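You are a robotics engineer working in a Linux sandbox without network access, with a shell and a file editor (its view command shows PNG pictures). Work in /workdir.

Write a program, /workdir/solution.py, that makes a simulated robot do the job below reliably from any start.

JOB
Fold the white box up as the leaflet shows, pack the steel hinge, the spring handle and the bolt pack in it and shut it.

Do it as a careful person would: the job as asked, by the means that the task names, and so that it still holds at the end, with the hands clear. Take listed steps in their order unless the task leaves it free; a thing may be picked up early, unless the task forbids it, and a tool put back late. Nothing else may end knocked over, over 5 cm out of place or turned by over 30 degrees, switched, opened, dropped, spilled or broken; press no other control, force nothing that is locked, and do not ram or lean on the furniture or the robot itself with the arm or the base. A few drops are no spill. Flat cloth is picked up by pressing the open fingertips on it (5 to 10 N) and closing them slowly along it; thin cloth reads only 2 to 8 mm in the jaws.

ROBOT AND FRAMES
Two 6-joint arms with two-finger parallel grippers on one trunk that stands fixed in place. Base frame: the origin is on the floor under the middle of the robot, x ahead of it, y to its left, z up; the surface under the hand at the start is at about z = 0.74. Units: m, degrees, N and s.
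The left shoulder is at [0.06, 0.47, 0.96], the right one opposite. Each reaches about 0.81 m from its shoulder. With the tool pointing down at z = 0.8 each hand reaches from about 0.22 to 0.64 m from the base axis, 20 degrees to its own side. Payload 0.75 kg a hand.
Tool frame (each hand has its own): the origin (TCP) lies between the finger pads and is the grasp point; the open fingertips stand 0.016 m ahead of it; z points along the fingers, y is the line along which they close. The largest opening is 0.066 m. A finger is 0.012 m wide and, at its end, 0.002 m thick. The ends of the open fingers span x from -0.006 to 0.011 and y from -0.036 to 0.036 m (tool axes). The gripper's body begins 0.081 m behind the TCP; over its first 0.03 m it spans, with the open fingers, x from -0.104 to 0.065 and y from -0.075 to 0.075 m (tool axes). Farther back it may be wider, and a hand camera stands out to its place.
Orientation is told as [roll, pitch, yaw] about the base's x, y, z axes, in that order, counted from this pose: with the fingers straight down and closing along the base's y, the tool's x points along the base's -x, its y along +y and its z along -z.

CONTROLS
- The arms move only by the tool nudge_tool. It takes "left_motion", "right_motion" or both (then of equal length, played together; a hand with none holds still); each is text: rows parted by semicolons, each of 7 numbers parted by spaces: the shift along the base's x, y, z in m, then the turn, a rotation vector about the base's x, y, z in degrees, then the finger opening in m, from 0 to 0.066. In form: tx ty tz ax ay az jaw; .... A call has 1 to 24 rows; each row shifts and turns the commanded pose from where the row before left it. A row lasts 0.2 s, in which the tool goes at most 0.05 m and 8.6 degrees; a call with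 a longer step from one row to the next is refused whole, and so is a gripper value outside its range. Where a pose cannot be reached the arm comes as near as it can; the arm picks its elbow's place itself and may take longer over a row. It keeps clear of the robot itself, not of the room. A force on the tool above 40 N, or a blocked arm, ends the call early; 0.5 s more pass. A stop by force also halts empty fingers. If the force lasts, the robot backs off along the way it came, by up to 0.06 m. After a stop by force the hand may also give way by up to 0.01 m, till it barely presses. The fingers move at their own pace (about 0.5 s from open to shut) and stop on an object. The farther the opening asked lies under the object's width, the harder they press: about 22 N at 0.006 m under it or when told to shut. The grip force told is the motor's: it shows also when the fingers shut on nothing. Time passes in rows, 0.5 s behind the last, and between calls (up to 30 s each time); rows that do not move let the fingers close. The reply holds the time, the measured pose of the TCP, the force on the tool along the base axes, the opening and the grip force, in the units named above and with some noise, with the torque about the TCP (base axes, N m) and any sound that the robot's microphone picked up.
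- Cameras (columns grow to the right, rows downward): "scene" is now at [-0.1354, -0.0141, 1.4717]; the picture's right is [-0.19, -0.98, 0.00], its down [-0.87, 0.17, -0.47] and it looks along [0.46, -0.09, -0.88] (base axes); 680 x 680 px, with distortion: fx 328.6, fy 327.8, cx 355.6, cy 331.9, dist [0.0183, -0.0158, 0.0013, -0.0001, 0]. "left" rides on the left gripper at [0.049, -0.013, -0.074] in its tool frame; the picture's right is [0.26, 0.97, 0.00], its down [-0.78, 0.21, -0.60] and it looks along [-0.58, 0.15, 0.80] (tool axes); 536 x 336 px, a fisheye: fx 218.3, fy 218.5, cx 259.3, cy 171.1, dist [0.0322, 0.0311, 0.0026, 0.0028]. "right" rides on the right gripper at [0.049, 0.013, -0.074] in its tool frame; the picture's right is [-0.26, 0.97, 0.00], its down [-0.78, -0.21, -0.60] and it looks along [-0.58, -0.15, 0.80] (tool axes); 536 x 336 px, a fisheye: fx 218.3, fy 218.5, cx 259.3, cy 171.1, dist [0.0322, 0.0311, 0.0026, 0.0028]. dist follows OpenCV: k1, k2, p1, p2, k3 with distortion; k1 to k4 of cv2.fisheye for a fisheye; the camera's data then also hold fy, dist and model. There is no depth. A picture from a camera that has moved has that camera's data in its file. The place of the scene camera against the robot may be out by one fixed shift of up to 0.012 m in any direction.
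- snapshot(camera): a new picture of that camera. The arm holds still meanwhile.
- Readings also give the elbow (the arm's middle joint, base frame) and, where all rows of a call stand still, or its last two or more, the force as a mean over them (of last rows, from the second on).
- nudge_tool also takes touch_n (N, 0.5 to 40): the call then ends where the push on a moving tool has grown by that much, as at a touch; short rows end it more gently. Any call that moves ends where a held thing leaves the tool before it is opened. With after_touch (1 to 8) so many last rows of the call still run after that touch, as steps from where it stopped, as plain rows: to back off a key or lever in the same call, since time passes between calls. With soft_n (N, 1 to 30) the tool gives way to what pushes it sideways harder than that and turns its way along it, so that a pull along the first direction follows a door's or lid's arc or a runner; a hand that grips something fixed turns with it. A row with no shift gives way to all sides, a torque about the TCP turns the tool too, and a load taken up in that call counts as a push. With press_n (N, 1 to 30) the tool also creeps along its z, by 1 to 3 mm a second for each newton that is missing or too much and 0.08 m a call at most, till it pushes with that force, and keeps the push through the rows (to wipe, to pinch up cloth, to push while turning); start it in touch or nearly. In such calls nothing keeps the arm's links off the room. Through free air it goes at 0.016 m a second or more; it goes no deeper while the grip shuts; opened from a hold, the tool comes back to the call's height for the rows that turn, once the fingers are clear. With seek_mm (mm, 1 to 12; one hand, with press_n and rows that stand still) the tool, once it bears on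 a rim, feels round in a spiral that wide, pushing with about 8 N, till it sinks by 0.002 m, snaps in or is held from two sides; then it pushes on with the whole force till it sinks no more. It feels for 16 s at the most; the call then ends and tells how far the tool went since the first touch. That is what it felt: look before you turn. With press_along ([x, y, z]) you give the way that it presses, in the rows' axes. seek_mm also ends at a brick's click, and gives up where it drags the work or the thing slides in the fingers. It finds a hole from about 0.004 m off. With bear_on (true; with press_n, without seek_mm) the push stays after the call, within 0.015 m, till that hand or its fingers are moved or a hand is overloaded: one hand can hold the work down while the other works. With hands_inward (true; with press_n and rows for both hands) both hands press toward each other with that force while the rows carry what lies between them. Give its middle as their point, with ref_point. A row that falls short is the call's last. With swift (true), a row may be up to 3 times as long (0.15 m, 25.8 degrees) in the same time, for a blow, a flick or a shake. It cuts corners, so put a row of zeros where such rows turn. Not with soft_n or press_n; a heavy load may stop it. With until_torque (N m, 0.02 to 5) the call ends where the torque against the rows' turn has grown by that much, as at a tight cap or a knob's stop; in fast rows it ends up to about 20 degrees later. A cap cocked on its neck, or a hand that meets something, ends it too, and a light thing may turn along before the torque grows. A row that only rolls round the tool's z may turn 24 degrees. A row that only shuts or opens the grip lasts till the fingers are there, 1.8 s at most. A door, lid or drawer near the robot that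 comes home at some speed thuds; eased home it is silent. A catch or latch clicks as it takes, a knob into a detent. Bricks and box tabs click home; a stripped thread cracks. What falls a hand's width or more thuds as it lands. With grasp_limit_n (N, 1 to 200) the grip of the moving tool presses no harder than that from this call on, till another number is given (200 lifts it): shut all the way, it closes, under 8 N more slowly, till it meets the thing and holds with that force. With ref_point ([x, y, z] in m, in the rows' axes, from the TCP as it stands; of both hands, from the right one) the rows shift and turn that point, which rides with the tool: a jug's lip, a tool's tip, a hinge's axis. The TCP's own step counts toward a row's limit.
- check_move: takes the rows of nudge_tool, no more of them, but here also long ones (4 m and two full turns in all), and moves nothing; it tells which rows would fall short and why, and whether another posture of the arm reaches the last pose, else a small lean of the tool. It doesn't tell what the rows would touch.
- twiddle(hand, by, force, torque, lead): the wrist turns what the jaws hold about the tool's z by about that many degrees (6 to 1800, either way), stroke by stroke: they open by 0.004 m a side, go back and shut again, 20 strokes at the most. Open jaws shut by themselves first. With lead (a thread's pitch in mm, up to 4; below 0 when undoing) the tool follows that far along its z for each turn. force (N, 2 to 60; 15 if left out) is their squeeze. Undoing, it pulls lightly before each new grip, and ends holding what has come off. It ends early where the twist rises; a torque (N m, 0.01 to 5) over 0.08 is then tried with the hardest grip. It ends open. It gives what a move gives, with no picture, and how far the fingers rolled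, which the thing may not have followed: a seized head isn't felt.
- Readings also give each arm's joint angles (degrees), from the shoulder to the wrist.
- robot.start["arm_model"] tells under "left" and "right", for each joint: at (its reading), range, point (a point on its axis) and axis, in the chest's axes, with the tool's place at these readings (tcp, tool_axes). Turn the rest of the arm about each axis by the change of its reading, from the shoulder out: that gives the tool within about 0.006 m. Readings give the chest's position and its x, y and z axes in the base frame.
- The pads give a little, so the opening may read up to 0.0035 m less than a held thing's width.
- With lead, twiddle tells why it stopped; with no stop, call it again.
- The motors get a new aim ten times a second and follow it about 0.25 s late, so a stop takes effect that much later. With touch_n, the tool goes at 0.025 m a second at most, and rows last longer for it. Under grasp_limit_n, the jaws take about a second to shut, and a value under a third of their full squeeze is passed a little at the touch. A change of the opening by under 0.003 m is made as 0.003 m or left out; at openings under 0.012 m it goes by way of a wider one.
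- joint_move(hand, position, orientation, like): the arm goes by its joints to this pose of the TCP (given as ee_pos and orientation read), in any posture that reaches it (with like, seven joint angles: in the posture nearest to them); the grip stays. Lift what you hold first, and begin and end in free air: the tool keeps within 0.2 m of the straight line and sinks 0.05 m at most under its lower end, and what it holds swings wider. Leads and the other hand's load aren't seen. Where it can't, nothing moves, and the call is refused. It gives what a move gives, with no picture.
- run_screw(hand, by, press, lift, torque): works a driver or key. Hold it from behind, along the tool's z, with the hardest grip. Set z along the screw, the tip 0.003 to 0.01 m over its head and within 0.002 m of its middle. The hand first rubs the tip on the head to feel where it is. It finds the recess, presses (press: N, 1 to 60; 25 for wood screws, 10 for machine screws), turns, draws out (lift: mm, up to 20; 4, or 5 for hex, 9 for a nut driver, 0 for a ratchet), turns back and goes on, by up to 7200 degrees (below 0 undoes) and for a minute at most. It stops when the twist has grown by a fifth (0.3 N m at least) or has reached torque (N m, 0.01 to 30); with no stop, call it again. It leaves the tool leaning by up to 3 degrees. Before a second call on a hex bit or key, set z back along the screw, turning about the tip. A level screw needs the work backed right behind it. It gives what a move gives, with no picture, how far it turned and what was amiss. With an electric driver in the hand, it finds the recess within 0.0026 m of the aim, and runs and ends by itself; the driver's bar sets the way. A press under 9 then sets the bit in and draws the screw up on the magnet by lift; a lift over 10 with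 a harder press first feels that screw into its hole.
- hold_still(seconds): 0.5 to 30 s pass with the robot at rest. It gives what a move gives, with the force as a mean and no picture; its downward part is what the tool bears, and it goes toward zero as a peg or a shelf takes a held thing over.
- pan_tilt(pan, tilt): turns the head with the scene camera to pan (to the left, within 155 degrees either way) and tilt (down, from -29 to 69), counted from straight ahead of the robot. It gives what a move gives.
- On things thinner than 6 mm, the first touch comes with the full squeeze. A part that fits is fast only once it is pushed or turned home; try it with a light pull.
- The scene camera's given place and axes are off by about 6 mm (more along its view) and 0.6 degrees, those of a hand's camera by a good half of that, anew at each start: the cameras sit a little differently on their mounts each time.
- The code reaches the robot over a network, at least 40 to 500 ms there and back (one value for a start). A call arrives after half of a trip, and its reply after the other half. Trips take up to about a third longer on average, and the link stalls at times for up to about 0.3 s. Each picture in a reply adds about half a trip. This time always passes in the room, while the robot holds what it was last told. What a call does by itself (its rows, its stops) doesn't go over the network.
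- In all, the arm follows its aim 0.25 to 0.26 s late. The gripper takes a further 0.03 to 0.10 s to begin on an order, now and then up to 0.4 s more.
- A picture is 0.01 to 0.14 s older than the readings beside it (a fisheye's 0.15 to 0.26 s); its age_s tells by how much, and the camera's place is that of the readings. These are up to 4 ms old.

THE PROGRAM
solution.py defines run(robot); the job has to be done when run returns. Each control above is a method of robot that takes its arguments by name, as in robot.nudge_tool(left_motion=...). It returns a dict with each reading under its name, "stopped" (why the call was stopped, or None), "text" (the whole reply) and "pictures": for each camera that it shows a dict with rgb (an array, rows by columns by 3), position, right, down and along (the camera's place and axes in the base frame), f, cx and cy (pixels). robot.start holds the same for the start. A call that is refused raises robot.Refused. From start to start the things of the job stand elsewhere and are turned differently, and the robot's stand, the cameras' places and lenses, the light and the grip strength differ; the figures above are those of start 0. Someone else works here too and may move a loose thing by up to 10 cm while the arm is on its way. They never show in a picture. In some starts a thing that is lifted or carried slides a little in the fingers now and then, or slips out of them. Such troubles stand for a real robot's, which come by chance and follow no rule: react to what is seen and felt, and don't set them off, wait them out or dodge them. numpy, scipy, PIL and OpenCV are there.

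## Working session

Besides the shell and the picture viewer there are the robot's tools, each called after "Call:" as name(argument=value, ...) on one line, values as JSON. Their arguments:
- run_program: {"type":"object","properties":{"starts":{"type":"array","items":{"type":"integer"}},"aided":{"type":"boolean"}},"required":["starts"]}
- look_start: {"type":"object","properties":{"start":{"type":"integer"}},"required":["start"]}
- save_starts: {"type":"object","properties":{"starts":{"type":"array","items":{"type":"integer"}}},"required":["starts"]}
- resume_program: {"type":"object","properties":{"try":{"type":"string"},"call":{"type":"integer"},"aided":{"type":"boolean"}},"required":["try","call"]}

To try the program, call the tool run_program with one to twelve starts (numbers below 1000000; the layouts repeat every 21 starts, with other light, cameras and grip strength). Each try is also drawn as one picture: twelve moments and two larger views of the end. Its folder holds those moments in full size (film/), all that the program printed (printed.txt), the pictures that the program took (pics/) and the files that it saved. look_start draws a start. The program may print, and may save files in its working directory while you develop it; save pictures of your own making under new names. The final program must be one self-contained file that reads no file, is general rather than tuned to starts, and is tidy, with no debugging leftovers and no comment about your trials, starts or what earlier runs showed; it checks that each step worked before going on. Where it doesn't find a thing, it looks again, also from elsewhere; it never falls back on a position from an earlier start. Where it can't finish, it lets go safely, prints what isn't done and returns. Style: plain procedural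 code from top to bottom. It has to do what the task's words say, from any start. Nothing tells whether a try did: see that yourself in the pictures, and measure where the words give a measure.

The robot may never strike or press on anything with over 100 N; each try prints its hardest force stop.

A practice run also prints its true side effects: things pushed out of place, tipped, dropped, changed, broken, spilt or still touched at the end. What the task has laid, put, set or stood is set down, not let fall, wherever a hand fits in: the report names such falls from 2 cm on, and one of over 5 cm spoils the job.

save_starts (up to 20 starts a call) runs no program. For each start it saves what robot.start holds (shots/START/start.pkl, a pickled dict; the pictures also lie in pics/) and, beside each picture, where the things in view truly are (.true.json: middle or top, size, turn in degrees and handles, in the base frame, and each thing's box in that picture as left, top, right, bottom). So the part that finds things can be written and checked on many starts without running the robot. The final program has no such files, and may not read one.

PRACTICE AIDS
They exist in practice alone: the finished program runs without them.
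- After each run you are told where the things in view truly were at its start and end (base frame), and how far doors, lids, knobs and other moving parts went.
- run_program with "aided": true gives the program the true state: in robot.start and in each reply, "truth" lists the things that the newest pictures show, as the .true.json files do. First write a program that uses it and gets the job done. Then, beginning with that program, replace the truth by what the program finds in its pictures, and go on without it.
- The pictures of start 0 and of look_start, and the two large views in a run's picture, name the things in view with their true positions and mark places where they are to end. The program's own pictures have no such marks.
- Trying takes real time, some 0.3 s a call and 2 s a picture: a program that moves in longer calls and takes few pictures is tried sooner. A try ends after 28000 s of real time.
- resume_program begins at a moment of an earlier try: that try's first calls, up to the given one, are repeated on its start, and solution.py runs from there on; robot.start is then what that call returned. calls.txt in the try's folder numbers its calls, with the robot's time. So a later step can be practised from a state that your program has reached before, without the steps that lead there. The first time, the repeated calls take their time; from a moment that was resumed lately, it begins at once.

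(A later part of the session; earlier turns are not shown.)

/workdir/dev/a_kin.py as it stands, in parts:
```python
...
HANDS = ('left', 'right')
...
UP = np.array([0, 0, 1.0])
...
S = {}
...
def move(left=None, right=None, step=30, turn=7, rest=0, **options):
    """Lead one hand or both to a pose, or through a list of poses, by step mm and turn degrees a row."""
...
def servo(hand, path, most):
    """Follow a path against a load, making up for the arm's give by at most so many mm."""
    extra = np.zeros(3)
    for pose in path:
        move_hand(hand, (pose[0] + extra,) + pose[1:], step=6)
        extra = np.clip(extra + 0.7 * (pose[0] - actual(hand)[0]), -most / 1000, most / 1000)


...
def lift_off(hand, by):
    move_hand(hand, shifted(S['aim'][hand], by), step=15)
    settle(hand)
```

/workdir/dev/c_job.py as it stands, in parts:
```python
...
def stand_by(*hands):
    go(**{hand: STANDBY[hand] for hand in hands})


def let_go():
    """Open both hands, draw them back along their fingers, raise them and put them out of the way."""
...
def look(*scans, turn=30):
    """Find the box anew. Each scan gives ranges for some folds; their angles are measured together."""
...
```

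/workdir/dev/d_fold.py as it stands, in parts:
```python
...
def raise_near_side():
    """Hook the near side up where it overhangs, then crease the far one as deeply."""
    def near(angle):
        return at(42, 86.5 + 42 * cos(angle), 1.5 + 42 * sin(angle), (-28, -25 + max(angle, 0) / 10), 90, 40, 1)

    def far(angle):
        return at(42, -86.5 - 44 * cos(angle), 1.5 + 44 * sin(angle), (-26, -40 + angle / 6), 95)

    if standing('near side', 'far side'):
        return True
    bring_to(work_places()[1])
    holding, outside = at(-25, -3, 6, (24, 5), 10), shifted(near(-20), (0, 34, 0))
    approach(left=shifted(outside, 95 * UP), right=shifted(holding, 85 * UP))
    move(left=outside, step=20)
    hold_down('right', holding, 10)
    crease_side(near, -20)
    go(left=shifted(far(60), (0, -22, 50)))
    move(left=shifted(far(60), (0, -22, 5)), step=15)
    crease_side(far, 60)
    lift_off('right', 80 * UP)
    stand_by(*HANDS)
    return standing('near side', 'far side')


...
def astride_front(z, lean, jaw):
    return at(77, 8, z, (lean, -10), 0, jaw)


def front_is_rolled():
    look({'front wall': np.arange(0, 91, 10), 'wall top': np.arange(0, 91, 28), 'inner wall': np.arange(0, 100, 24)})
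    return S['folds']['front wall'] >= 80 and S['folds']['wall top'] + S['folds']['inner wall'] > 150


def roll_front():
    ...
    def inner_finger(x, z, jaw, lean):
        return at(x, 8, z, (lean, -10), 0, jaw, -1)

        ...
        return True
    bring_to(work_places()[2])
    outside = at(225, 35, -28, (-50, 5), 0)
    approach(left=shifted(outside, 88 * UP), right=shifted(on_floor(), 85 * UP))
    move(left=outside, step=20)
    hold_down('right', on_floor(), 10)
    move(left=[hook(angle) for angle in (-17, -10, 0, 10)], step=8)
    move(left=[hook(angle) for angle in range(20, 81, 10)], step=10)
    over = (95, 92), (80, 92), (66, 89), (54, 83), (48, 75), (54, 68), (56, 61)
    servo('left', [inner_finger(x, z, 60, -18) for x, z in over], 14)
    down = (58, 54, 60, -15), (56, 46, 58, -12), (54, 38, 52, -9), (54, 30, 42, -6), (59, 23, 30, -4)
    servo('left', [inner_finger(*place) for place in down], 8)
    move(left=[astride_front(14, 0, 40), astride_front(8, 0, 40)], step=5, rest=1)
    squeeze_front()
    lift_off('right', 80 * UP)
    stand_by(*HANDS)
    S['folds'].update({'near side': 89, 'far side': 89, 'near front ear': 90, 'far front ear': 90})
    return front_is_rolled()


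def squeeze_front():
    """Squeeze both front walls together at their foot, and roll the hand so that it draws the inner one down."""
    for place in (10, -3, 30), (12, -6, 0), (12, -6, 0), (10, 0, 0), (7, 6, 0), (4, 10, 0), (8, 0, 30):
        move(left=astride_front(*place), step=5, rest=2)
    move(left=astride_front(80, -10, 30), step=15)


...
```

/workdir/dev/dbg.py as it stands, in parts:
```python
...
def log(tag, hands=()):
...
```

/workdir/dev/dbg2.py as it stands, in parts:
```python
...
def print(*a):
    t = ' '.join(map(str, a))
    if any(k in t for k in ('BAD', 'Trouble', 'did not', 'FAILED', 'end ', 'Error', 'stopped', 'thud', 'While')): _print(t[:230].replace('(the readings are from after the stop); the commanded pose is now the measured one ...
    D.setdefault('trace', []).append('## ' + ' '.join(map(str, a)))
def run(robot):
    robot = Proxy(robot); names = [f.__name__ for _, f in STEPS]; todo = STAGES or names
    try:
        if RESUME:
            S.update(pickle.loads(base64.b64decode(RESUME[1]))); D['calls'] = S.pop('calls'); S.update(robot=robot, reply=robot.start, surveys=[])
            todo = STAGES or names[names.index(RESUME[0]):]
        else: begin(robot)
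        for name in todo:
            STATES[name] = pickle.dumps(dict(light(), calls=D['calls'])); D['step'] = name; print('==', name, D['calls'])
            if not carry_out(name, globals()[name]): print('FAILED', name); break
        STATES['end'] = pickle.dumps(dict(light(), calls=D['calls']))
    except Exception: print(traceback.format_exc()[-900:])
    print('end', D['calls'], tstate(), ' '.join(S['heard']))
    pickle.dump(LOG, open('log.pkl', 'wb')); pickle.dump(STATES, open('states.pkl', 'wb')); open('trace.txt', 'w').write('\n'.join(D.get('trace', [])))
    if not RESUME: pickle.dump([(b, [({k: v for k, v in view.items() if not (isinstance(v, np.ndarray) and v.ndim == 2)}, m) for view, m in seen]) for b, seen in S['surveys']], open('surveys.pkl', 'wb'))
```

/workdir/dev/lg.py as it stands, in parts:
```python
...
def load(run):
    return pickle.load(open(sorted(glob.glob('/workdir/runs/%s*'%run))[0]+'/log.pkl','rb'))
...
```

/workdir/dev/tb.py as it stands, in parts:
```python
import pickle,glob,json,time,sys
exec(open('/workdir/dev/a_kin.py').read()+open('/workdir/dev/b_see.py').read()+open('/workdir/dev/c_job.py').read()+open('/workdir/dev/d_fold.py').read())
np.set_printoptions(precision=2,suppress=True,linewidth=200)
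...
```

```bash
cd /workdir; for s in 9 15; do echo "=== $s"; awk '/== roll_front/{p=1} p' runs/060_start$s/trace.txt | head -42 | cut -c1-200 | sed 's/RB[0-9]* LB[0-9]* //'; done
```

```text
=== 9
## == roll_front 287
## 288 look s -2,0,0 FW~0 WT~0 IW~0 | s277 n260 a76 RS83 LS82 RF80 LF86 RB85 LB84
289   s277 n260 a76 RS83 LS82 RF80 LF86 | l 225,31,61 e 0,-4,1 F -1,5,2 j0 | r -18,-15,87 e -1,0,-4 F -6,4,0 j0
291   s277 n260 a76 RS83 LS82 RF80 LF86 | l 227,29,-27 e 2,-6,1 F -0,3,3 j0
292   s277 n260 a76 RS83 LS82 RF80 LF86 | r -21,-13,2 e -3,2,-4 F -8,3,7 j0
293   s281 n260 a76 RS83 LS82 RF80 LF86 | r -18,-14,2 e -1,1,-4 F -8,4,12 j0
294   s282 n260 a76 RS83 LS82 RF80 LF86 FW16 WT8 IW8 | l 180,28,16 e 4,-4,-1 F 1,-4,-6 j0
295   s283 n260 a76 RS80 LS82 RF87 LF88 FW80 WT7 IW6 | l 99,7,94 e 1,-4,3 F 5,5,2 j0
296   s283 n260 a76 RS80 LS82 RF88 LF88 FW84 WT5 IW4 | l 123,3,86 e -1,-4,4 F -3,-5,-1 j60
297   s283 n260 a76 RS80 LS82 RF91 LF91 FW90 WT5 IW4 | l 113,3,84 e 3,-6,4 F 4,4,2 j60
298   s283 n260 a76 RS80 LS81 RF106 LF109 FW93 WT14 IW12 | l 99,3,80 e 6,-9,4 F 6,6,4 j59
299   s283 n260 a76 RS79 LS81 RF108 LF113 FW93 WT32 IW13 | l 88,4,73 e 11,-11,3 F 7,4,3 j59
300   s283 n260 a76 RS79 LS81 RF109 LF117 FW94 WT50 IW12 | l 77,5,66 e 9,-12,3 F 6,4,4 j59
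301   s284 n260 a76 RS80 LS80 RF107 LF107 FW93 WT56 IW12 | l 74,9,61 e 1,-10,5 F -2,-4,6 j60
302   s284 n260 a76 RS81 LS81 RF107 LF107 FW92 WT59 IW14 | l 74,9,58 e -7,-8,11 F -3,-2,8 j60
303   s284 n260 a76 RS83 LS83 RF108 LF108 FW92 WT64 IW16 | l 74,8,55 e -13,1,9 F 1,7,8 j60
304   s284 n260 a76 RS90 LS90 RF94 LF98 FW86 WT85 IW22 | l 78,8,42 e -14,1,8 F 0,5,5 j58
305   s284 n260 a76 RS90 LS92 RF89 LF93 FW85 WT86 IW36 | l 78,5,35 e -10,-0,8 F 3,7,8 j52
306   s284 n259 a76 RS89 LS89 RF90 LF90 FW88 WT93 IW42 | l 76,4,25 e -8,-3,6 F 1,4,4 j43
307   s285 n260 a76 RS90 LS90 RF90 LF90 FW88 WT96 IW53 | l 78,5,21 e -4,-4,5 F 2,3,5 j31
308   s285 n260 a76 RS89 LS89 RF90 LF90 FW88 WT92 IW51 | l 72,4,12 e -5,-3,4 F 3,4,3 j40
309   s285 n260 a76 RS90 LS90 RF90 LF90 FW89 WT96 IW58 | l 77,3,12 e -0,-5,2 F -3,-6,-5 j30
310   s285 n260 a76 RS90 LS89 RF90 LF90 FW89 WT84 IW82 | l 82,3,12 e 4,-5,-0 F -1,-6,-1 j19
311   s285 n260 a76 RS90 LS89 RF90 LF90 FW89 WT83 IW83 | l 82,3,12 e 5,-5,-0 F -2,-7,0 j19
312   s286 n260 a76 RS89 LS89 RF90 LF90 FW89 WT81 IW85 | l 82,3,13 e 5,-5,3 F 8,8,6 j18
313   s286 n260 a75 RS89 LS88 RF91 LF91 FW90 WT75 IW93 | l 82,2,12 e 5,-6,5 F 10,10,9 j18
314   s286 n263 a75 RS88 LS88 RF91 LF92 FW91 WT71 IW101 | l 84,-1,12 e 7,-8,8 F 14,12,12 j18
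315   s286 n262 a75 RS88 LS88 RF90 LF90 FW88 WT72 IW86 | l 77,5,9 e 0,-3,1 F -3,-5,-2 j29
316   s287 n262 a75 RS83 LS82 RF82 LF87 FW52 WT54 IW52 | l 75,7,82 e -2,-1,2 F -4,-7,-3 j31
317   s284 n262 a75 RS83 LS82 RF82 LF87 FW52 WT54 IW52 | r -20,-16,71 e -2,-1,-15 F 1,-1,-3 j0
319   s284 n262 a75 RS83 LS82 RF82 LF87 FW52 WT54 IW52 | l 276,147,227 e -0,-1,7 F -2,-5,1 j66 | r -405,-15,244 e 0,-0,3 F 3,-3,0 j66
## 320 look s -1,1,-0 FW~50 WT~84(BAD) IW~24(BAD) | s284 n262 a75 RS83 LS82 RF82 LF87 FW52 WT54 IW52
## It did not yet work to roll_front.
322   s284 n262 a75 RS83 LS82 RF82 LF87 FW52 WT54 IW52 | l 265,160,224 e -0,-2,4 F -1,0,3 j66
324   s284 n262 a75 RS83 LS82 RF82 LF87 FW52 WT54 IW52 | r -410,-19,239 e 0,1,-1 F -0,1,3 j66
326   s284 n262 a75 RS83 LS82 RF82 LF87 FW52 WT54 IW52 | l 226,32,62 e 1,-3,2 F -1,5,2 j0 | r -17,-15,87 e -0,0,-4 F -7,4,1 j0
328   s284 n262 a75 RS83 LS82 RF82 LF87 FW52 WT54 IW52 | l 227,30,-26 e 2,-5,2 F 0,4,4 j0
329   s284 n262 a75 RS83 LS82 RF82 LF87 FW52 WT54 IW52 | r -20,-14,2 e -3,1,-4 F -4,2,5 j0
330   s287 n262 a75 RS83 LS82 RF82 LF87 FW52 WT54 IW52 | r -17,-14,2 e -0,1,-4 F -7,3,11 j0
331   s288 n261 a75 RS83 LS82 RF82 LF87 FW52 WT54 IW52 | l 177,28,18 e 1,-4,1 F 0,-6,-4 j0
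332   s288 n261 a75 RS83 LS82 RF82 LF87 FW52 WT54 IW52 | l 96,9,94 e -1,-2,2 F 2,5,1 j0
333   s288 n261 a75 RS83 LS82 RF82 LF87 FW52 WT54 IW52 | l 122,4,86 e -2,-3,3 F -4,-6,-2 j60
=== 15
## == roll_front 222
## 223 look s -2,-1,1 FW~0 WT~0 IW~0 | s271 n257 a76 RS83 LS82 RF82 LF86 RB84 LB84
224   s271 n257 a76 RS83 LS82 RF82 LF86 | l 227,30,62 e 2,-5,2 F -1,5,3 j0 | r -18,-12,87 e -1,3,-4 F -6,4,0 j0
226   s271 n257 a76 RS83 LS82 RF82 LF86 | l 227,29,-26 e 2,-6,2 F -1,4,3 j0
227   s271 n257 a76 RS83 LS82 RF82 LF86 | r -20,-13,3 e -3,2,-3 F -5,2,6 j0
228   s274 n255 a76 RS83 LS82 RF82 LF86 | r -17,-13,2 e -0,2,-4 F -7,2,12 j0
229   s274 n256 a76 RS83 LS82 RF82 LF86 FW14 WT9 IW8 | l 181,27,17 e 5,-5,0 F 1,-5,-5 j0
230   s275 n257 a75 RS81 LS82 RF87 LF87 FW78 WT7 IW6 | l 100,6,95 e 3,-5,3 F 3,5,3 j0
231   s275 n257 a75 RS81 LS82 RF88 LF88 FW84 WT5 IW4 | l 123,3,87 e -1,-4,4 F -1,-5,-1 j60
232   s275 n257 a75 RS81 LS82 RF90 LF90 FW90 WT5 IW4 | l 112,3,83 e 3,-6,3 F 4,4,3 j60
233   s275 n257 a75 RS81 LS81 RF104 LF105 FW92 WT13 IW10 | l 100,4,81 e 7,-8,4 F 5,4,3 j60
234   s275 n257 a75 RS81 LS81 RF109 LF110 FW93 WT32 IW13 | l 87,4,73 e 10,-10,3 F 6,5,3 j59
235   s275 n257 a75 RS81 LS81 RF109 LF110 FW93 WT48 IW12 | l 77,5,67 e 9,-11,5 F 6,3,4 j60
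236   s275 n257 a75 RS81 LS81 RF104 LF104 FW92 WT55 IW12 | l 76,8,63 e 2,-9,8 F 0,-3,6 j60
237   s275 n257 a75 RS82 LS82 RF105 LF105 FW92 WT60 IW16 | l 75,8,57 e -5,-8,12 F -2,-4,10 j60
238   s275 n257 a75 RS84 LS84 RF105 LF105 FW91 WT64 IW16 | l 75,7,56 e -11,0,9 F 1,7,6 j60
239   s275 n257 a75 RS90 LS91 RF90 LF93 FW85 WT90 IW21 | l 80,7,42 e -12,-0,8 F 1,5,5 j58
240   s276 n256 a75 RS90 LS91 RF89 LF89 FW86 WT87 IW40 | l 80,6,34 e -8,-1,7 F 3,6,6 j52
241   s277 n256 a75 RS90 LS90 RF90 LF90 FW88 WT91 IW45 | l 77,5,28 e -6,-4,8 F 2,4,4 j42
242   s277 n256 a75 RS90 LS90 RF90 LF90 FW89 WT97 IW52 | l 75,6,22 e -6,-5,7 F 2,1,5 j29
243   s277 n256 a75 RS90 LS90 RF90 LF90 FW88 WT96 IW47 | l 70,5,13 e -7,-2,5 F 1,3,3 j40
244   s277 n256 a75 RS90 LS90 RF90 LF90 FW89 WT97 IW56 | l 74,5,13 e -3,-3,3 F -6,-6,-5 j30
245   s278 n257 a75 RS90 LS90 RF90 LF90 FW89 WT87 IW77 | l 79,5,14 e 2,-3,2 F -3,-5,-3 j20
246   s278 n257 a75 RS90 LS90 RF90 LF90 FW89 WT85 IW80 | l 79,5,14 e 2,-3,2 F -1,-5,-5 j19
247   s277 n257 a75 RS88 LS88 RF90 LF90 FW90 WT70 IW110 | l 84,3,14 e 7,-5,4 F 8,8,9 j9
248   s278 n258 a75 RS88 LS88 RF90 LF90 FW90 WT75 IW105 | l 84,2,14 e 7,-5,7 F 13,12,12 j9
249   s279 n262 a74 RS89 LS89 RF90 LF90 FW90 WT78 IW102 | l 84,-1,13 e 7,-9,9 F 15,13,14 j11
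250   s279 n262 a74 RS89 LS89 RF90 LF90 FW90 WT79 IW100 | l 76,6,9 e -1,-2,1 F -5,-6,-4 j30
251   s279 n262 a74 RS89 LS89 RF90 LF90 FW90 WT79 IW100 | l 75,6,82 e -2,-2,2 F -4,-5,-3 j30
252   s276 n262 a75 RS89 LS89 RF90 LF90 FW90 WT79 IW100 | r -21,-14,72 e -4,1,-14 F 0,0,-4 j0
254   s276 n262 a75 RS89 LS89 RF90 LF90 FW90 WT79 IW100 | l 271,141,226 e -0,0,6 F -2,-6,0 j66 | r -411,-19,243 e -1,1,3 F 2,-3,0 j66
## 255 look s -0,-1,-0 FW~90 WT~0(BAD) IW~96 | s276 n262 a75 RS89 LS89 RF90 LF90 FW90 WT79 IW100
## It did not yet work to roll_front.
257   s276 n262 a75 RS89 LS89 RF90 LF90 FW90 WT79 IW100 | l 263,157,223 e -1,-1,3 F 1,1,1 j66
259   s276 n262 a75 RS89 LS89 RF90 LF90 FW90 WT79 IW100 | r -412,-25,239 e 0,1,-1 F -1,-1,3 j66
## 260 look s -0,-1,-0 FW~90 WT~28(BAD) IW~96 | s276 n262 a75 RS89 LS89 RF90 LF90 FW90 WT79 IW100
261   s276 n262 a75 RS89 LS89 RF90 LF90 FW90 WT79 IW100 | l 226,31,62 e 1,-4,2 F -0,5,3 j0 | r -18,-13,87 e -1,2,-4 F -7,4,2 j0
263   s276 n262 a75 RS89 LS89 RF90 LF90 FW90 WT79 IW100 | l 226,29,-26 e 1,-5,2 F 0,3,3 j0
264   s277 n262 a74 RS89 LS89 RF90 LF90 FW90 WT79 IW100 | r -18,-13,3 e -1,2,-3 F -2,1,4 j0
265   s279 n261 a74 RS89 LS89 RF90 LF90 FW90 WT79 IW100 | r -16,-14,3 e 1,1,-3 F -9,3,12 j0
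266   s279 n261 a74 RS89 LS89 RF90 LF90 FW90 WT79 IW100 | l 177,28,18 e 1,-3,1 F -0,-5,-4 j0
267   s280 n260 a74 RS89 LS89 RF90 LF90 FW90 WT79 IW100 | l 96,9,95 e -1,-1,3 F 3,5,1 j0
```

```bash
cd /workdir; for s in 16 19; do echo "=== $s"; awk '/== roll_front/{p=1} p' runs/060_start$s/trace.txt | head -34 | cut -c1-200 | sed 's/RB[0-9]* LB[0-9]* //'; done; echo === 054; awk '/== roll_front/{p=1} p' runs/054*/trace.txt | head -34 | cut -c1-200 | sed 's/RB[0-9]* LB[0-9]* //'; grep -h "heard" runs/060_start1[59]/trace.txt
```

```text
=== 16
## == roll_front 229
## 230 look s -1,-1,-0 FW~0 WT~0 IW~0 | s279 n258 a74 RS82 LS82 RF80 LF86 RB84 LB82
231   s279 n258 a74 RS82 LS82 RF80 LF86 | l 229,32,61 e 4,-3,1 F 1,5,2 j0 | r -20,-13,87 e -3,2,-4 F -6,3,1 j0
233   s279 n258 a74 RS82 LS82 RF80 LF86 | l 228,29,-27 e 3,-5,1 F 1,4,3 j0
234   s279 n258 a74 RS82 LS82 RF80 LF86 | r -17,-13,3 e -0,2,-3 F 1,-1,2 j0
235   s280 n257 a74 RS82 LS82 RF80 LF86 | r -16,-14,2 e 1,1,-4 F -7,3,14 j0
236   s281 n257 a74 RS82 LS82 RF80 LF86 FW13 WT8 IW7 | l 182,28,16 e 6,-4,-1 F 2,-4,-5 j0
237   s282 n258 a73 RS79 LS82 RF87 LF87 FW78 WT7 IW6 | l 98,6,96 e 1,-4,4 F 4,5,1 j0
238   s282 n258 a73 RS79 LS82 RF88 LF88 FW82 WT5 IW4 | l 123,4,88 e -0,-3,5 F -3,-6,-1 j60
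239   s282 n258 a73 RS79 LS82 RF90 LF90 FW90 WT5 IW4 | l 111,3,83 e 3,-6,3 F 4,3,2 j60
240   s282 n258 a73 RS79 LS81 RF102 LF106 FW92 WT12 IW10 | l 99,3,80 e 6,-8,3 F 6,6,3 j60
241   s282 n258 a73 RS79 LS81 RF109 LF117 FW94 WT26 IW12 | l 89,3,74 e 11,-11,3 F 8,4,3 j60
242   s282 n258 a73 RS79 LS80 RF111 LF118 FW94 WT44 IW12 | l 78,5,67 e 11,-12,5 F 6,3,3 j60
243   s282 n258 a73 RS79 LS80 RF107 LF108 FW93 WT52 IW12 | l 75,8,62 e 3,-11,8 F 0,-3,7 j60
244   s282 n258 a73 RS80 LS80 RF109 LF108 FW93 WT56 IW15 | l 75,9,58 e -4,-9,12 F -1,-3,9 j61
245   s282 n258 a73 RS81 LS81 RF109 LF109 FW93 WT59 IW15 | l 76,8,57 e -11,0,11 F 3,9,10 j61
246   s282 n258 a73 RS82 LS82 RF108 LF108 FW92 WT47 IW43 | l 76,6,52 e -15,-1,19 F 3,11,20 j58
247   s283 n260 a73 RS83 LS83 RF108 LF108 FW92 WT46 IW48 | l 73,3,52 e -15,-3,26 F 10,20,29 j52
##    !! 248 ['stopped in row 2 (left hand): the force on the tool passed its limit at 40 N (the readings are from after the stop); the commanded pose is now the measured one']
## Trouble while trying to roll_front: stopped in row 2 (left hand): the force on the tool passed its limit at 40 N (the readings are from after the stop); the commanded pose is now the measured one
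249   s283 n260 a73 RS84 LS83 RF94 LF95 FW90 WT49 IW37 | l 65,-3,59 e -2,-5,5 F 2,3,0 j56
250   s283 n260 a73 RS82 LS82 RF81 LF86 FW52 WT29 IW23 | l 74,11,122 e -2,-4,10 F -4,-5,-2 j56
251   s283 n260 a73 RS82 LS82 RF81 LF86 FW52 WT29 IW23 | l 75,12,122 e -2,-3,10 F -3,-5,-1 j56
253   s283 n260 a73 RS82 LS82 RF81 LF86 FW52 WT29 IW23 | l 263,152,227 e 0,0,7 F -1,-3,0 j66
254   s279 n262 a73 RS82 LS82 RF81 LF86 FW52 WT29 IW23 | r -13,-18,5 e 2,-0,2 F 4,-1,1 j15
255   s279 n262 a73 RS82 LS82 RF81 LF86 FW52 WT29 IW23 | r -33,-32,61 e 3,-2,4 F 8,-4,-4 j15
256   s279 n262 a73 RS82 LS82 RF81 LF86 FW52 WT29 IW23 | r -33,-33,111 e 4,-3,5 F 0,-0,-4 j15
258   s279 n262 a73 RS82 LS82 RF81 LF86 FW52 WT29 IW23 | r -413,-33,242 e -1,0,2 F 3,-3,1 j66
## 259 look s -1,-1,-0 FW~50 WT~56(BAD) IW~0(BAD) | s279 n262 a73 RS82 LS82 RF81 LF86 FW52 WT29 IW23
260   s279 n262 a73 RS82 LS82 RF81 LF86 FW52 WT29 IW23 | r -41,-93,84 e -6,1,-7 F -6,4,1 j50
262   s279 n262 a73 RS82 LS82 RF81 LF86 FW52 WT29 IW23 | r -36,-89,15 e -1,-1,-6 F -1,1,1 j50
263   s279 n260 a73 RS82 LS85 RF81 LF86 FW52 WT29 IW23 | r -37,-88,13 e -2,1,-7 F -0,0,3 j2
264   s276 n257 a77 TILT1 RS82 LS84 RF81 LF86 FW52 WT29 IW23 | r -37,-87,17 e -2,1,-4 F -8,5,1 j2
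265   s276 n257 a77 RS82 LS82 RF81 LF86 FW52 WT29 IW23 | r -36,-87,18 e -1,1,-3 F -7,5,1 j30
=== 19
## == roll_front 440
## 441 look s -0,-1,1 FW~0 WT~0 IW~0 | s275 n255 a76 RS82 LS82 RF82 LF86 RB84 LB83
442   s275 n255 a76 RS82 LS82 RF82 LF86 | l 226,32,64 e 1,-3,4 F -1,5,2 j0 | r -17,-14,87 e 0,1,-4 F -5,2,0 j0
444   s275 n255 a76 RS82 LS82 RF82 LF86 | l 227,28,-26 e 2,-7,3 F -0,3,3 j0
445   s275 n255 a76 RS82 LS82 RF82 LF86 | r -22,-11,2 e -5,4,-4 F -5,2,4 j0
446   s279 n254 a76 RS82 LS82 RF82 LF86 | r -18,-13,1 e -1,2,-5 F -8,3,13 j0
447   s280 n255 a76 RS82 LS82 RF82 LF86 FW15 WT8 IW7 | l 182,27,17 e 5,-5,1 F 1,-6,-5 j0
448   s281 n255 a75 RS80 LS82 RF87 LF87 FW79 WT7 IW6 | l 99,6,96 e 2,-5,5 F 6,6,2 j0
449   s281 n255 a75 RS80 LS82 RF88 LF88 FW84 WT5 IW5 | l 123,4,87 e -1,-3,4 F -2,-6,-3 j60
450   s281 n255 a75 RS80 LS82 RF90 LF90 FW90 WT5 IW4 | l 113,3,84 e 4,-6,4 F 4,3,2 j60
451   s281 n255 a75 RS80 LS82 RF104 LF107 FW92 WT13 IW11 | l 100,3,81 e 8,-8,4 F 6,5,3 j60
452   s281 n255 a75 RS80 LS81 RF109 LF114 FW93 WT32 IW13 | l 87,4,73 e 10,-10,3 F 7,5,2 j59
453   s281 n255 a75 RS80 LS81 RF109 LF114 FW93 WT46 IW12 | l 77,5,68 e 9,-11,5 F 5,4,3 j60
454   s281 n255 a75 RS80 LS81 RF104 LF106 FW92 WT52 IW12 | l 75,8,64 e 1,-9,9 F 1,-2,6 j60
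455   s281 n255 a75 RS82 LS82 RF105 LF105 FW92 WT59 IW16 | l 75,9,56 e -6,-7,12 F -2,-3,7 j60
456   s281 n255 a75 RS83 LS83 RF104 LF104 FW90 WT63 IW16 | l 76,7,56 e -11,0,9 F 0,7,7 j60
457   s281 n255 a75 RS87 LS87 RF100 LF102 FW88 WT71 IW30 | l 78,7,45 e -14,-0,12 F -1,5,9 j58
458   s281 n255 a75 RS90 LS90 RF89 LF89 FW85 WT82 IW44 | l 81,5,33 e -7,-1,7 F 3,6,6 j52
459   s283 n255 a75 RS90 LS90 RF89 LF89 FW86 WT83 IW49 | l 75,5,28 e -8,-3,8 F 1,6,5 j42
460   s283 n255 a75 RS89 LS89 RF90 LF90 FW88 WT88 IW58 | l 76,4,22 e -5,-6,8 F 3,5,5 j30
461   s283 n255 a75 RS89 LS89 RF90 LF90 FW88 WT87 IW56 | l 71,4,14 e -6,-4,6 F 0,1,4 j40
462   s283 n255 a75 RS90 LS90 RF90 LF90 FW89 WT94 IW60 | l 76,3,13 e -1,-5,3 F -4,-8,-3 j29
463   s283 n255 a75 RS89 LS89 RF90 LF90 FW89 WT84 IW82 | l 81,3,13 e 4,-5,1 F 1,-3,-0 j18
464   s283 n255 a75 RS89 LS89 RF90 LF90 FW89 WT83 IW84 | l 81,3,13 e 4,-5,1 F 1,-4,-1 j18
465   s283 n255 a75 RS88 LS88 RF91 LF91 FW90 WT73 IW97 | l 82,3,14 e 5,-5,4 F 10,9,8 j15
466   s283 n255 a75 RS88 LS88 RF91 LF91 FW90 WT69 IW105 | l 84,3,13 e 7,-5,6 F 12,12,12 j14
467   s284 n258 a75 RS88 LS88 RF90 LF90 FW90 WT74 IW106 | l 86,-1,13 e 9,-9,9 F 11,9,14 j11
468   s284 n258 a75 RS89 LS89 RF90 LF90 FW90 WT76 IW103 | l 75,7,10 e -1,-1,2 F -5,-6,-3 j30
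469   s284 n258 a75 RS89 LS89 RF90 LF90 FW90 WT76 IW103 | l 76,6,83 e -1,-2,3 F -3,-6,-3 j30
470   s282 n258 a75 RS89 LS89 RF90 LF90 FW90 WT76 IW103 | r -21,-13,72 e -3,2,-14 F 1,-0,-3 j0
472   s282 n258 a75 RS89 LS89 RF90 LF90 FW90 WT76 IW103 | l 270,142,228 e 3,-2,8 F -1,-5,-1 j66 | r -415,-22,243 e -2,2,3 F 1,-3,1 j66
## 473 look s -0,0,0 FW~90 WT~0(BAD) IW~96 | s282 n258 a75 RS89 LS89 RF90 LF90 FW90 WT76 IW103
## It did not yet work to roll_front.
475   s282 n258 a75 RS89 LS89 RF90 LF90 FW90 WT76 IW103 | l 259,155,224 e 0,-2,4 F 1,-1,3 j66
=== 054
## == roll_front 219
## 220 look s -0,-1,0  | s278 n255 a76 RS83 LS82 RF83 LF86 RB85 LB84
221   s278 n255 a76 RS83 LS82 RF83 LF86 | l 226,31,62 e 1,-4,2 F -1,4,2 j0 | r -18,-14,87 e -1,1,-4 F -6,3,-1 j0
223   s278 n255 a76 RS83 LS82 RF83 LF86 | l 226,28,-27 e 1,-7,1 F 0,4,4 j0
224   s279 n255 a76 RS83 LS82 RF83 LF86 | r -21,-12,2 e -3,3,-4 F -6,4,6 j0
225   s280 n255 a76 RS83 LS82 RF83 LF86 | r -19,-12,2 e -2,3,-4 F -7,3,11 j0
226   s281 n255 a76 RS83 LS82 RF83 LF86 FW13 WT8 IW7 | l 182,27,17 e 6,-5,0 F 3,-5,-6 j0
227   s284 n255 a75 RS82 LS82 RF87 LF87 FW77 WT7 IW7 | l 101,6,96 e 3,-5,4 F 4,5,2 j0
228   s284 n255 a75 RS82 LS82 RF88 LF88 FW83 WT5 IW4 | l 123,4,87 e -0,-3,4 F -2,-5,-2 j60
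229   s284 n255 a75 RS82 LS82 RF90 LF90 FW90 WT5 IW4 | l 111,3,84 e 3,-6,4 F 3,3,3 j60
230   s284 n255 a75 RS82 LS82 RF104 LF104 FW92 WT13 IW10 | l 100,3,81 e 7,-9,4 F 6,4,4 j60
231   s284 n255 a75 RS81 LS81 RF109 LF109 FW93 WT30 IW13 | l 88,3,74 e 11,-11,4 F 7,3,3 j60
232   s284 n255 a75 RS81 LS81 RF108 LF109 FW93 WT47 IW12 | l 77,5,68 e 9,-12,6 F 6,3,4 j60
233   s284 n255 a75 RS81 LS81 RF104 LF103 FW92 WT56 IW12 | l 75,8,61 e 2,-10,8 F 0,-4,7 j60
234   s284 n255 a75 RS82 LS82 RF104 LF104 FW92 WT57 IW19 | l 75,9,56 e -5,-8,11 F -3,-4,9 j61
235   s284 n255 a75 RS83 LS83 RF104 LF104 FW91 WT61 IW20 | l 77,7,55 e -10,-0,9 F 1,7,6 j60
236   s284 n255 a75 RS87 LS87 RF101 LF102 FW90 WT70 IW29 | l 78,6,47 e -13,-1,13 F -2,4,10 j58
237   s284 n255 a75 RS90 LS90 RF89 LF89 FW87 WT88 IW39 | l 81,5,33 e -7,-3,7 F 2,4,6 j53
238   s284 n255 a75 RS90 LS90 RF90 LF90 FW88 WT92 IW44 | l 75,7,27 e -7,-3,6 F 0,4,3 j42
239   s284 n255 a75 RS90 LS90 RF90 LF90 FW88 WT96 IW50 | l 74,7,23 e -7,-3,7 F 2,4,4 j30
240   s285 n255 a75 RS90 LS90 RF90 LF90 FW89 WT96 IW47 | l 70,6,12 e -7,-2,4 F 0,3,3 j40
241   s285 n255 a75 RS90 LS90 RF90 LF90 FW89 WT97 IW59 | l 75,5,12 e -2,-3,2 F -6,-7,-4 j28
242   s285 n255 a75 RS89 LS89 RF90 LF90 FW89 WT74 IW97 | l 81,4,13 e 4,-4,1 F 0,-4,0 j15
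243   s285 n255 a75 RS89 LS89 RF90 LF90 FW89 WT73 IW99 | l 81,4,13 e 4,-4,1 F -1,-3,0 j14
244   s286 n256 a75 RS88 LS88 RF90 LF90 FW90 WT72 IW108 | l 84,3,12 e 7,-5,2 F 9,8,7 j8
245   s286 n256 a74 RS88 LS88 RF90 LF90 FW90 WT75 IW105 | l 84,3,12 e 7,-5,5 F 11,10,10 j9
246   s286 n260 a74 RS89 LS89 RF90 LF90 FW90 WT78 IW102 | l 84,-1,11 e 7,-9,7 F 13,11,12 j11
247   s286 n260 a74 RS89 LS89 RF90 LF90 FW90 WT78 IW101 | l 76,5,9 e -1,-3,1 F -3,-5,-3 j30
248   s286 n260 a74 RS89 LS89 RF90 LF90 FW90 WT78 IW101 | l 76,6,82 e -1,-2,2 F -5,-5,-3 j30
249   s285 n260 a74 RS89 LS89 RF90 LF90 FW90 WT78 IW101 | r -19,-14,72 e -2,1,-14 F 2,-1,-4 j0
251   s285 n260 a74 RS89 LS89 RF90 LF90 FW90 WT78 IW101 | l 269,136,226 e 1,-1,6 F -2,-5,0 j66 | r -413,-28,243 e -1,0,3 F 2,-3,1 j66
## 252 look s -0,-0,0 FW~88 | s285 n260 a74 RS89 LS89 RF90 LF90 FW90 WT78 IW101
## It did not yet work to roll_front.
254   s285 n260 a74 RS89 LS89 RF90 LF90 FW90 WT78 IW101 | l 259,152,224 e -1,-2,4 F -0,-0,1 j66
##    !! 282 ['heard: click, click']
##    !! 502 ['heard: click, click']
```

View /workdir/start0/pics/000_scene.png

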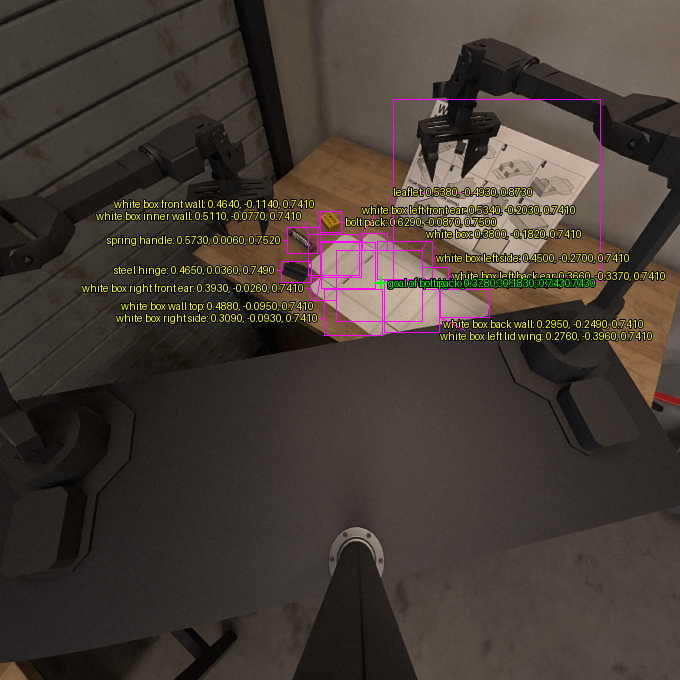

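```bash
cd /workdir; sed -n '228,232p' runs/060_start16/calls.txt | cut -c1-200; ls runs | tail -8; grep -n "def roll" -A32 dev/e6.py | head -60
```

```text
228 432.3 s nudge_tool
229 432.3 s snapshot
230 432.9 s snapshot
231 437.5 s nudge_tool
232 437.6 s snapshot
056_start5
057_start5
058_start5
059_start5
060_start15
060_start16
060_start19
060_start9
106:def roll():
107-    servo('left', [B(x, z, 0.06, -18) for x, z in ((95, 92), (80, 92), (66, 89), (54, 83), (48, 75), (54, 68), (56, 61))], 'roll')
108-    servo('left', [B(x, z, j / 1000, t) for x, z, j, t in ((58, 54, 60, -15), (56, 46, 58, -12), (54, 38, 52, -9), (54, 30, 42, -6), (59, 23, 30, -4))], 'down', most=0.008)
109-def click():
110-    Q = lambda z, t, j: at(77, 8, z, (t, -10), 0, j)
111-    move(left=[Q(14, 0, 0.04), Q(8, 0, 0.04)], step=0.005, rest=1); log('low', 'l')
112-    for z, t, j in ((10, -3, .03), (12, -6, 0), (12, -6, 0), (10, 0, 0), (7, 6, 0), (4, 10, 0.0)):
113-        move(left=Q(z, t, j), step=0.005, rest=2); log('squeeze', 'l')
114-    move(left=Q(8, 0, 0.03), step=0.005, rest=2); log('open', 'l')
115-    move(left=Q(80, -10, 0.03), step=0.015); lift('right', (0, 0, 80)); log('off'); snap('scene'); snap('left')
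116-def FRONT(jaw=0.0, z=12): return at(78, -10, z, (0, -12), 0, jaw)
117-def lid_up():
118-    look(); R = lambda x, z, t=45: at(x, -40, z, (t, 12), 90)
119-    go(left=FRONT(0.04, 80), right=R(-375, 90)); move(left=FRONT(0.04), right=R(-360, 20), step=0.015); move(left=FRONT(), rest=3); log('pinch', 'l')
120-    tip = lambda deg: turned(FRONT(), (81.5, 0, 0), (0, 1, 0), deg)
121-    move(left=[tip(5), tip(11)], turn=3); log('tipped', 'l'); print(T['lid']['centre'])
122-    move(right=R(-305, 20), step=0.015); log('under', 'r')
123-    A = lambda th, r: R(-81.5 - r * cs(th)[0], r * cs(th)[1])
124-    move(left=[tip(8), tip(4), tip(0), FRONT(z=10)], right=[A(th, 222) for th in (10, 15, 20, 25)], step=0.015); log('25', 'lr')
125-    move(right=[A(th, 222 - th / 5) for th in range(35, 96, 10)], step=0.02); log('90', 'lr')
126-    move(right=[R(-40, 198), R(-12, 188)], step=0.015); log('lid', 'lr'); wait(8)
127-    move(right=[R(-80, 205), R(-150, 200), R(-230, 185), R(-300, 200, 35)], step=0.02); log('rest'); snap('scene')
128-def wing(sy, top=115):
129-    look(); bw, lid = ang('BW'), ang('LID')
130-    W = lambda phi, jaw=0.0, back=0.0: grip_wing(sy, bw, lid, phi, 0, 1, jaw, back)
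131-    go(right=W(0, 0.06, 80)); move(right=W(0, 0.06), step=0.015); move(right=W(0), rest=3); log('pinch', 'r')
132-    move(right=[W(t) for t in np.linspace(0, top, 10)], step=0.01); log('wing', 'r'); wait(8)
133-    move(right=[W(t) for t in np.linspace(top, 60, 5)], step=0.01); move(right=W(60, 0.025), rest=2); move(right=W(60, 0.025, 100), step=0.02); log('rest')
134-def wings(): wing(-1); wing(1)
135-def flap():
136-    bw, lid = ang('BW'), ang('LID')
137-    F = lambda t, phi, jaw=0.0, back=0.0: grip_flap(bw - 18 * t, lid - 12 * t, phi, -20, 1, jaw, back)
138-    go(right=F(0, 0, 0.06, 60)); move(right=F(0, 0, 0.06), step=0.015); move(right=F(0, 0), rest=3); log('pinch', 'r')
```

```bash
cd /workdir/dev; cat > mk2.py <<'E'
#!/usr/bin/env python3
"""mk2.py [-r RUN[@call],RUN.. STAGE] [-t stage,stage] [-f final] [-x extra.py]"""
import sys,pickle,base64,glob,py_compile,argparse
a=argparse.ArgumentParser();a.add_argument('-r',nargs=2);a.add_argument('-t');a.add_argument('-f',action='store_true');a.add_argument('-x');a.add_argument('-c',action='store_true');a=a.parse_args()
src=''.join(open('/workdir/dev/'+f).read() for f in ['a_kin.py','b_see.py','c_job.py','d_fold.py','z_run.py']+([a.x] if a.x else [])+([] if a.f else ['dbg2.py']))
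if not a.f:
    res=None
    if a.r:
        res=(a.r[1],{})
        for run in a.r[0].split(','):
            run,_,call=run.partition('@'); d=sorted(glob.glob('/workdir/runs/%s*'%run))[0]
            if call: st=pickle.dumps(dict(pickle.loads([e for e in pickle.load(open(d+'/log.pkl','rb')) if e['n']==int(call)][0]['S']),calls=int(call)))
            else:
                sts=pickle.load(open(d+'/states.pkl','rb')); st=sts.get(a.r[1],sts['end'] if 'end' in sts else None)
            n=pickle.loads(st)['calls']; clock=[float(l.split()[1]) for l in open(d+'/calls.txt') if l.split()[0]==str(n)][0]
            res[1][clock]=base64.b64encode(st).decode(); print('try',d.split('/')[-1],'call',n,clock)
    src+='\nCHEAT = %r'%a.c
    src+='\nRESUME = %r\nSTAGES = %r\n'%(res,a.t.split(',') if a.t else None)
open('/workdir/solution.py','w').write(src); py_compile.compile('/workdir/solution.py',doraise=True)
E
sed -i "s/base64.b64decode(RESUME\[1\])/base64.b64decode(RESUME[1][min(RESUME[1], key=lambda c: abs(c - robot.start['clock']))])/" dbg2.py
cat > tr.sh <<'E'
#!/bin/bash
# tr.sh RUN [from-pattern] [lines] : compact trace
for d in /workdir/runs/$1*; do echo "=== $(basename $d)"; awk -v pat="${2:-.}" '$0~pat{p=1} p' $d/trace.txt | head -${3:-60} | sed -E 's/ RB[0-9]+ LB[0-9]+//; s/ +/ /g; s/ \| r [^|]*$/&/' | cut -c1-${4:-150}; done
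E
chmod +x tr.sh
python3 - <<'E'
s=open('d_fold.py').read()
old=s[s.index("    over = (95, 92)"):s.index("    lift_off('right', 80 * UP)\n    stand_by(*HANDS)\n    S['folds'].update({'near side': 89")]
new='''    over = (95, 92), (80, 92), (66, 89), (54, 83), (48, 75)
    servo('left', [inner_finger(x, z, 60, -18) for x, z in over], 14)
    back = (52, 68), (60, 66), (62, 65), (62, 63), (60, 60)
    servo('left', [inner_finger(x, z, 60, -18) for x, z in back], 20)
    down = (60, 54, 60, -15), (56, 46, 58, -12), (54, 38, 52, -9), (54, 30, 42, -6), (59, 23, 30, -4)
    servo('left', [inner_finger(*place) for place in down], 8)
    squeeze_front()
'''
s=s.replace(old,new)
old=s[s.index("    for place in (10, -3, 30)"):s.index("    move(left=astride_front(80, -10, 30), step=15)")]
new='''    for place in (14, 4, 36), (10, 10, 36), (10, 12, 0), (10, 12, 0), (10, 3, 0), (10, 0, 24), (12, -4, 0), (10, 2, 0), (7, 8, 0), (8, 0, 30):
        move(left=astride_front(*place), step=5, rest=2)
'''
s=s.replace(old,new)
s=s.replace("""    look({'front wall': np.arange(0, 91, 10), 'wall top': np.arange(0, 91, 28), 'inner wall': np.arange(0, 100, 24)})
    return S['folds']['front wall'] >= 80 and S['folds']['wall top'] + S['folds']['inner wall'] > 150
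""","""    look({'front wall': np.arange(0, 91, 10), 'wall top': np.arange(0, 91, 28), 'inner wall': np.arange(0, 100, 24)})
    return S['folds']['front wall'] >= 80
""")
open('d_fold.py','w').write(s)
E
sed -i 's/for _ in range(3):\n        try/XX/' z_run.py
cat > x1.py <<'E'

def carry_out(task, step):
    try:
        if step():
            return True
        print(f'It did not yet work to {task}.')
    except (RuntimeError, S['robot'].Refused) as trouble:
        print(f'Trouble while trying to {task}: {trouble}')
    let_go()
    return False
E
./mk2.py -r 060_start9,060_start16,060_start15,060_start19 roll_front -t roll_front,click_tabs -x x1.py
```

```text
try 060_start9 call 287 546.0
try 060_start16 call 229 432.3
try 060_start15 call 222 427.1
try 060_start19 call 440 802.3
```

Call:
resume_program(try="060_start16", call=229, aided=true)

```text
start 16: the program ran to its end; ended at 492 s after 42 calls; force stops 0; side effects: none; picture: runs/061_start16/film.png
truly, at the start (base frame, m): white box middle [0.364, -0.175, 0.741], turned 151.0 degrees; steel hinge middle [0.519, 0.118, 0.749], turned -107.0 degrees; white box inside top [0.363, -0.177, 0.743], turned 151.0 degrees; spring handle middle [0.594, 0.061, 0.752], turned -119.0 degrees; bolt pack middle [0.602, -0.201, 0.75], turned -149.0 degrees; white box right front ear middle [0.316, -0.027, 0.741], turned to -0.0 degrees (shut 90.0, open 0.0); white box inner wall middle [0.444, -0.028, 0.741], turned to -0.0 degrees (shut 90.0, open 0.0); white box wall top middle [0.43, -0.054, 0.741], turned to -0.0 degrees (shut 90.0, open 0.0); white box front wall middle [0.415, -0.08, 0.741], turned to -0.0 degrees (shut 90.0, open 0.0); white box back wall middle [0.312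, -0.27, 0.741], turned to -0.0 degrees (shut 90.0, open 0.0); white box left back ear middle [0.411, -0.324, 0.741], turned to 0.0 degrees (shut 90.0, open 0.0); white box right side middle [0.264, -0.121, 0.741], turned to -0.0 degrees (shut 90.0, open 0.0); white box left side middle [0.463, -0.23, 0.741], turned to -0.0 degrees (shut 90.0, open 0.0); white box lid middle [0.262, -0.361, 0.741], turned to 0.0 degrees (shut 90.0, open 0.0); white box left lid wing middle [0.351, -0.413, 0.741], turned to 0.0 degrees (shut 90.0, open 0.0); white box right back ear middle [0.213, -0.216, 0.741], turned to 0.0 degrees (shut 90.0, open 0.0)
truly, at the end (base frame, m): white box middle [0.385, 0.014, 0.742], turned 162.0 degrees; steel hinge middle [0.597, 0.211, 0.749], turned -26.0 degrees; white box inside top [0.385, 0.013, 0.743], turned 162.0 degrees; spring handle middle [0.645, 0.262, 0.752], turned -20.0 degrees; bolt pack middle [0.602, -0.201, 0.75], turned -149.0 degrees; white box lid flap middle [0.291, -0.281, 0.742], turned to 0.0 degrees (shut 90.0, open 0.0); white box right front ear middle [0.352, 0.112, 0.772], turned to 81.3 degrees (shut 90.0, open 0.0); white box wall top middle [0.42, 0.124, 0.787], turned to 32.8 degrees (shut 90.0, open 0.0); white box inner wall middle [0.413, 0.101, 0.801], turned to 69.8 degrees (shut 90.0, open 0.0); white box front wall middle [0.415, 0.108, 0.762], turned to 51.9 degrees (shut 90.0, open 0.0); white box lid middle [0.321, -0.187, 0.741], turned to 0.0 degrees (shut 90.0, open 0.0); white box left lid wing middle [0.418, -0.221, 0.742], turned to 0.3 degrees (shut 90.0, open 0.0); white box right side middle [0.299, 0.042, 0.768], turned to 82.2 degrees (shut 90.0, open 0.0); white box right lid wing middle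 [0.223, -0.159, 0.742], turned to 0.5 degrees (shut 90.0, open 0.0); white box left front ear middle [0.468, 0.072, 0.772], turned to 85.7 degrees (shut 90.0, open 0.0); leaflet middle [0.641, -0.374, 0.873], turned -134.0 degrees
truly, parts that move: white box right front ear turns from 90 (shut) to 0 (open) degrees: -0 at the start, -8.4 to 136.1 on the way, 81.3 at the end; white box inner wall turns from 90 (shut) to 0 (open) degrees: -0 at the start, -0 to 122.2 on the way, 69.8 at the end; white box wall top turns from 90 (shut) to 0 (open) degrees: -0 at the start, -0 to 60.2 on the way, 32.8 at the end; white box front wall turns from 90 (shut) to 0 (open) degrees: -0 at the start, -0 to 93.6 on the way, 51.9 at the end; white box back wall turns from 90 (shut) to 0 (open) degrees: -0 at the start, -0.7 to 0.2 on the way, -0 at the end; white box left back ear turns from 90 (shut) to 0 (open) degrees: 0 at the start, -7.2 to 140.1 on the way, 82.2 at the end; white box right side turns from 90 (shut) to 0 (open) degrees: -0 at the start, -0.7 to 138.7 on the way, 82.2 at the end; white box left side turns from 90 (shut) to 0 (open) degrees: -0 at the start, -0 to 138.1 on the way, 82.1 at the end
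267 look s 0,-0,0 FW~60 WT~0(BAD) IW~96(BAD) | s282 n262 a72 RS82 LS82 RF81 LF86 RB84 LB82 FW52 WT33 IW70
It did not yet work to roll_front.
FAILED roll_front
end 271 s282 n262 a72 RS82 LS82 RF81 LF86 RB84 LB82 FW52 WT33 IW70
```

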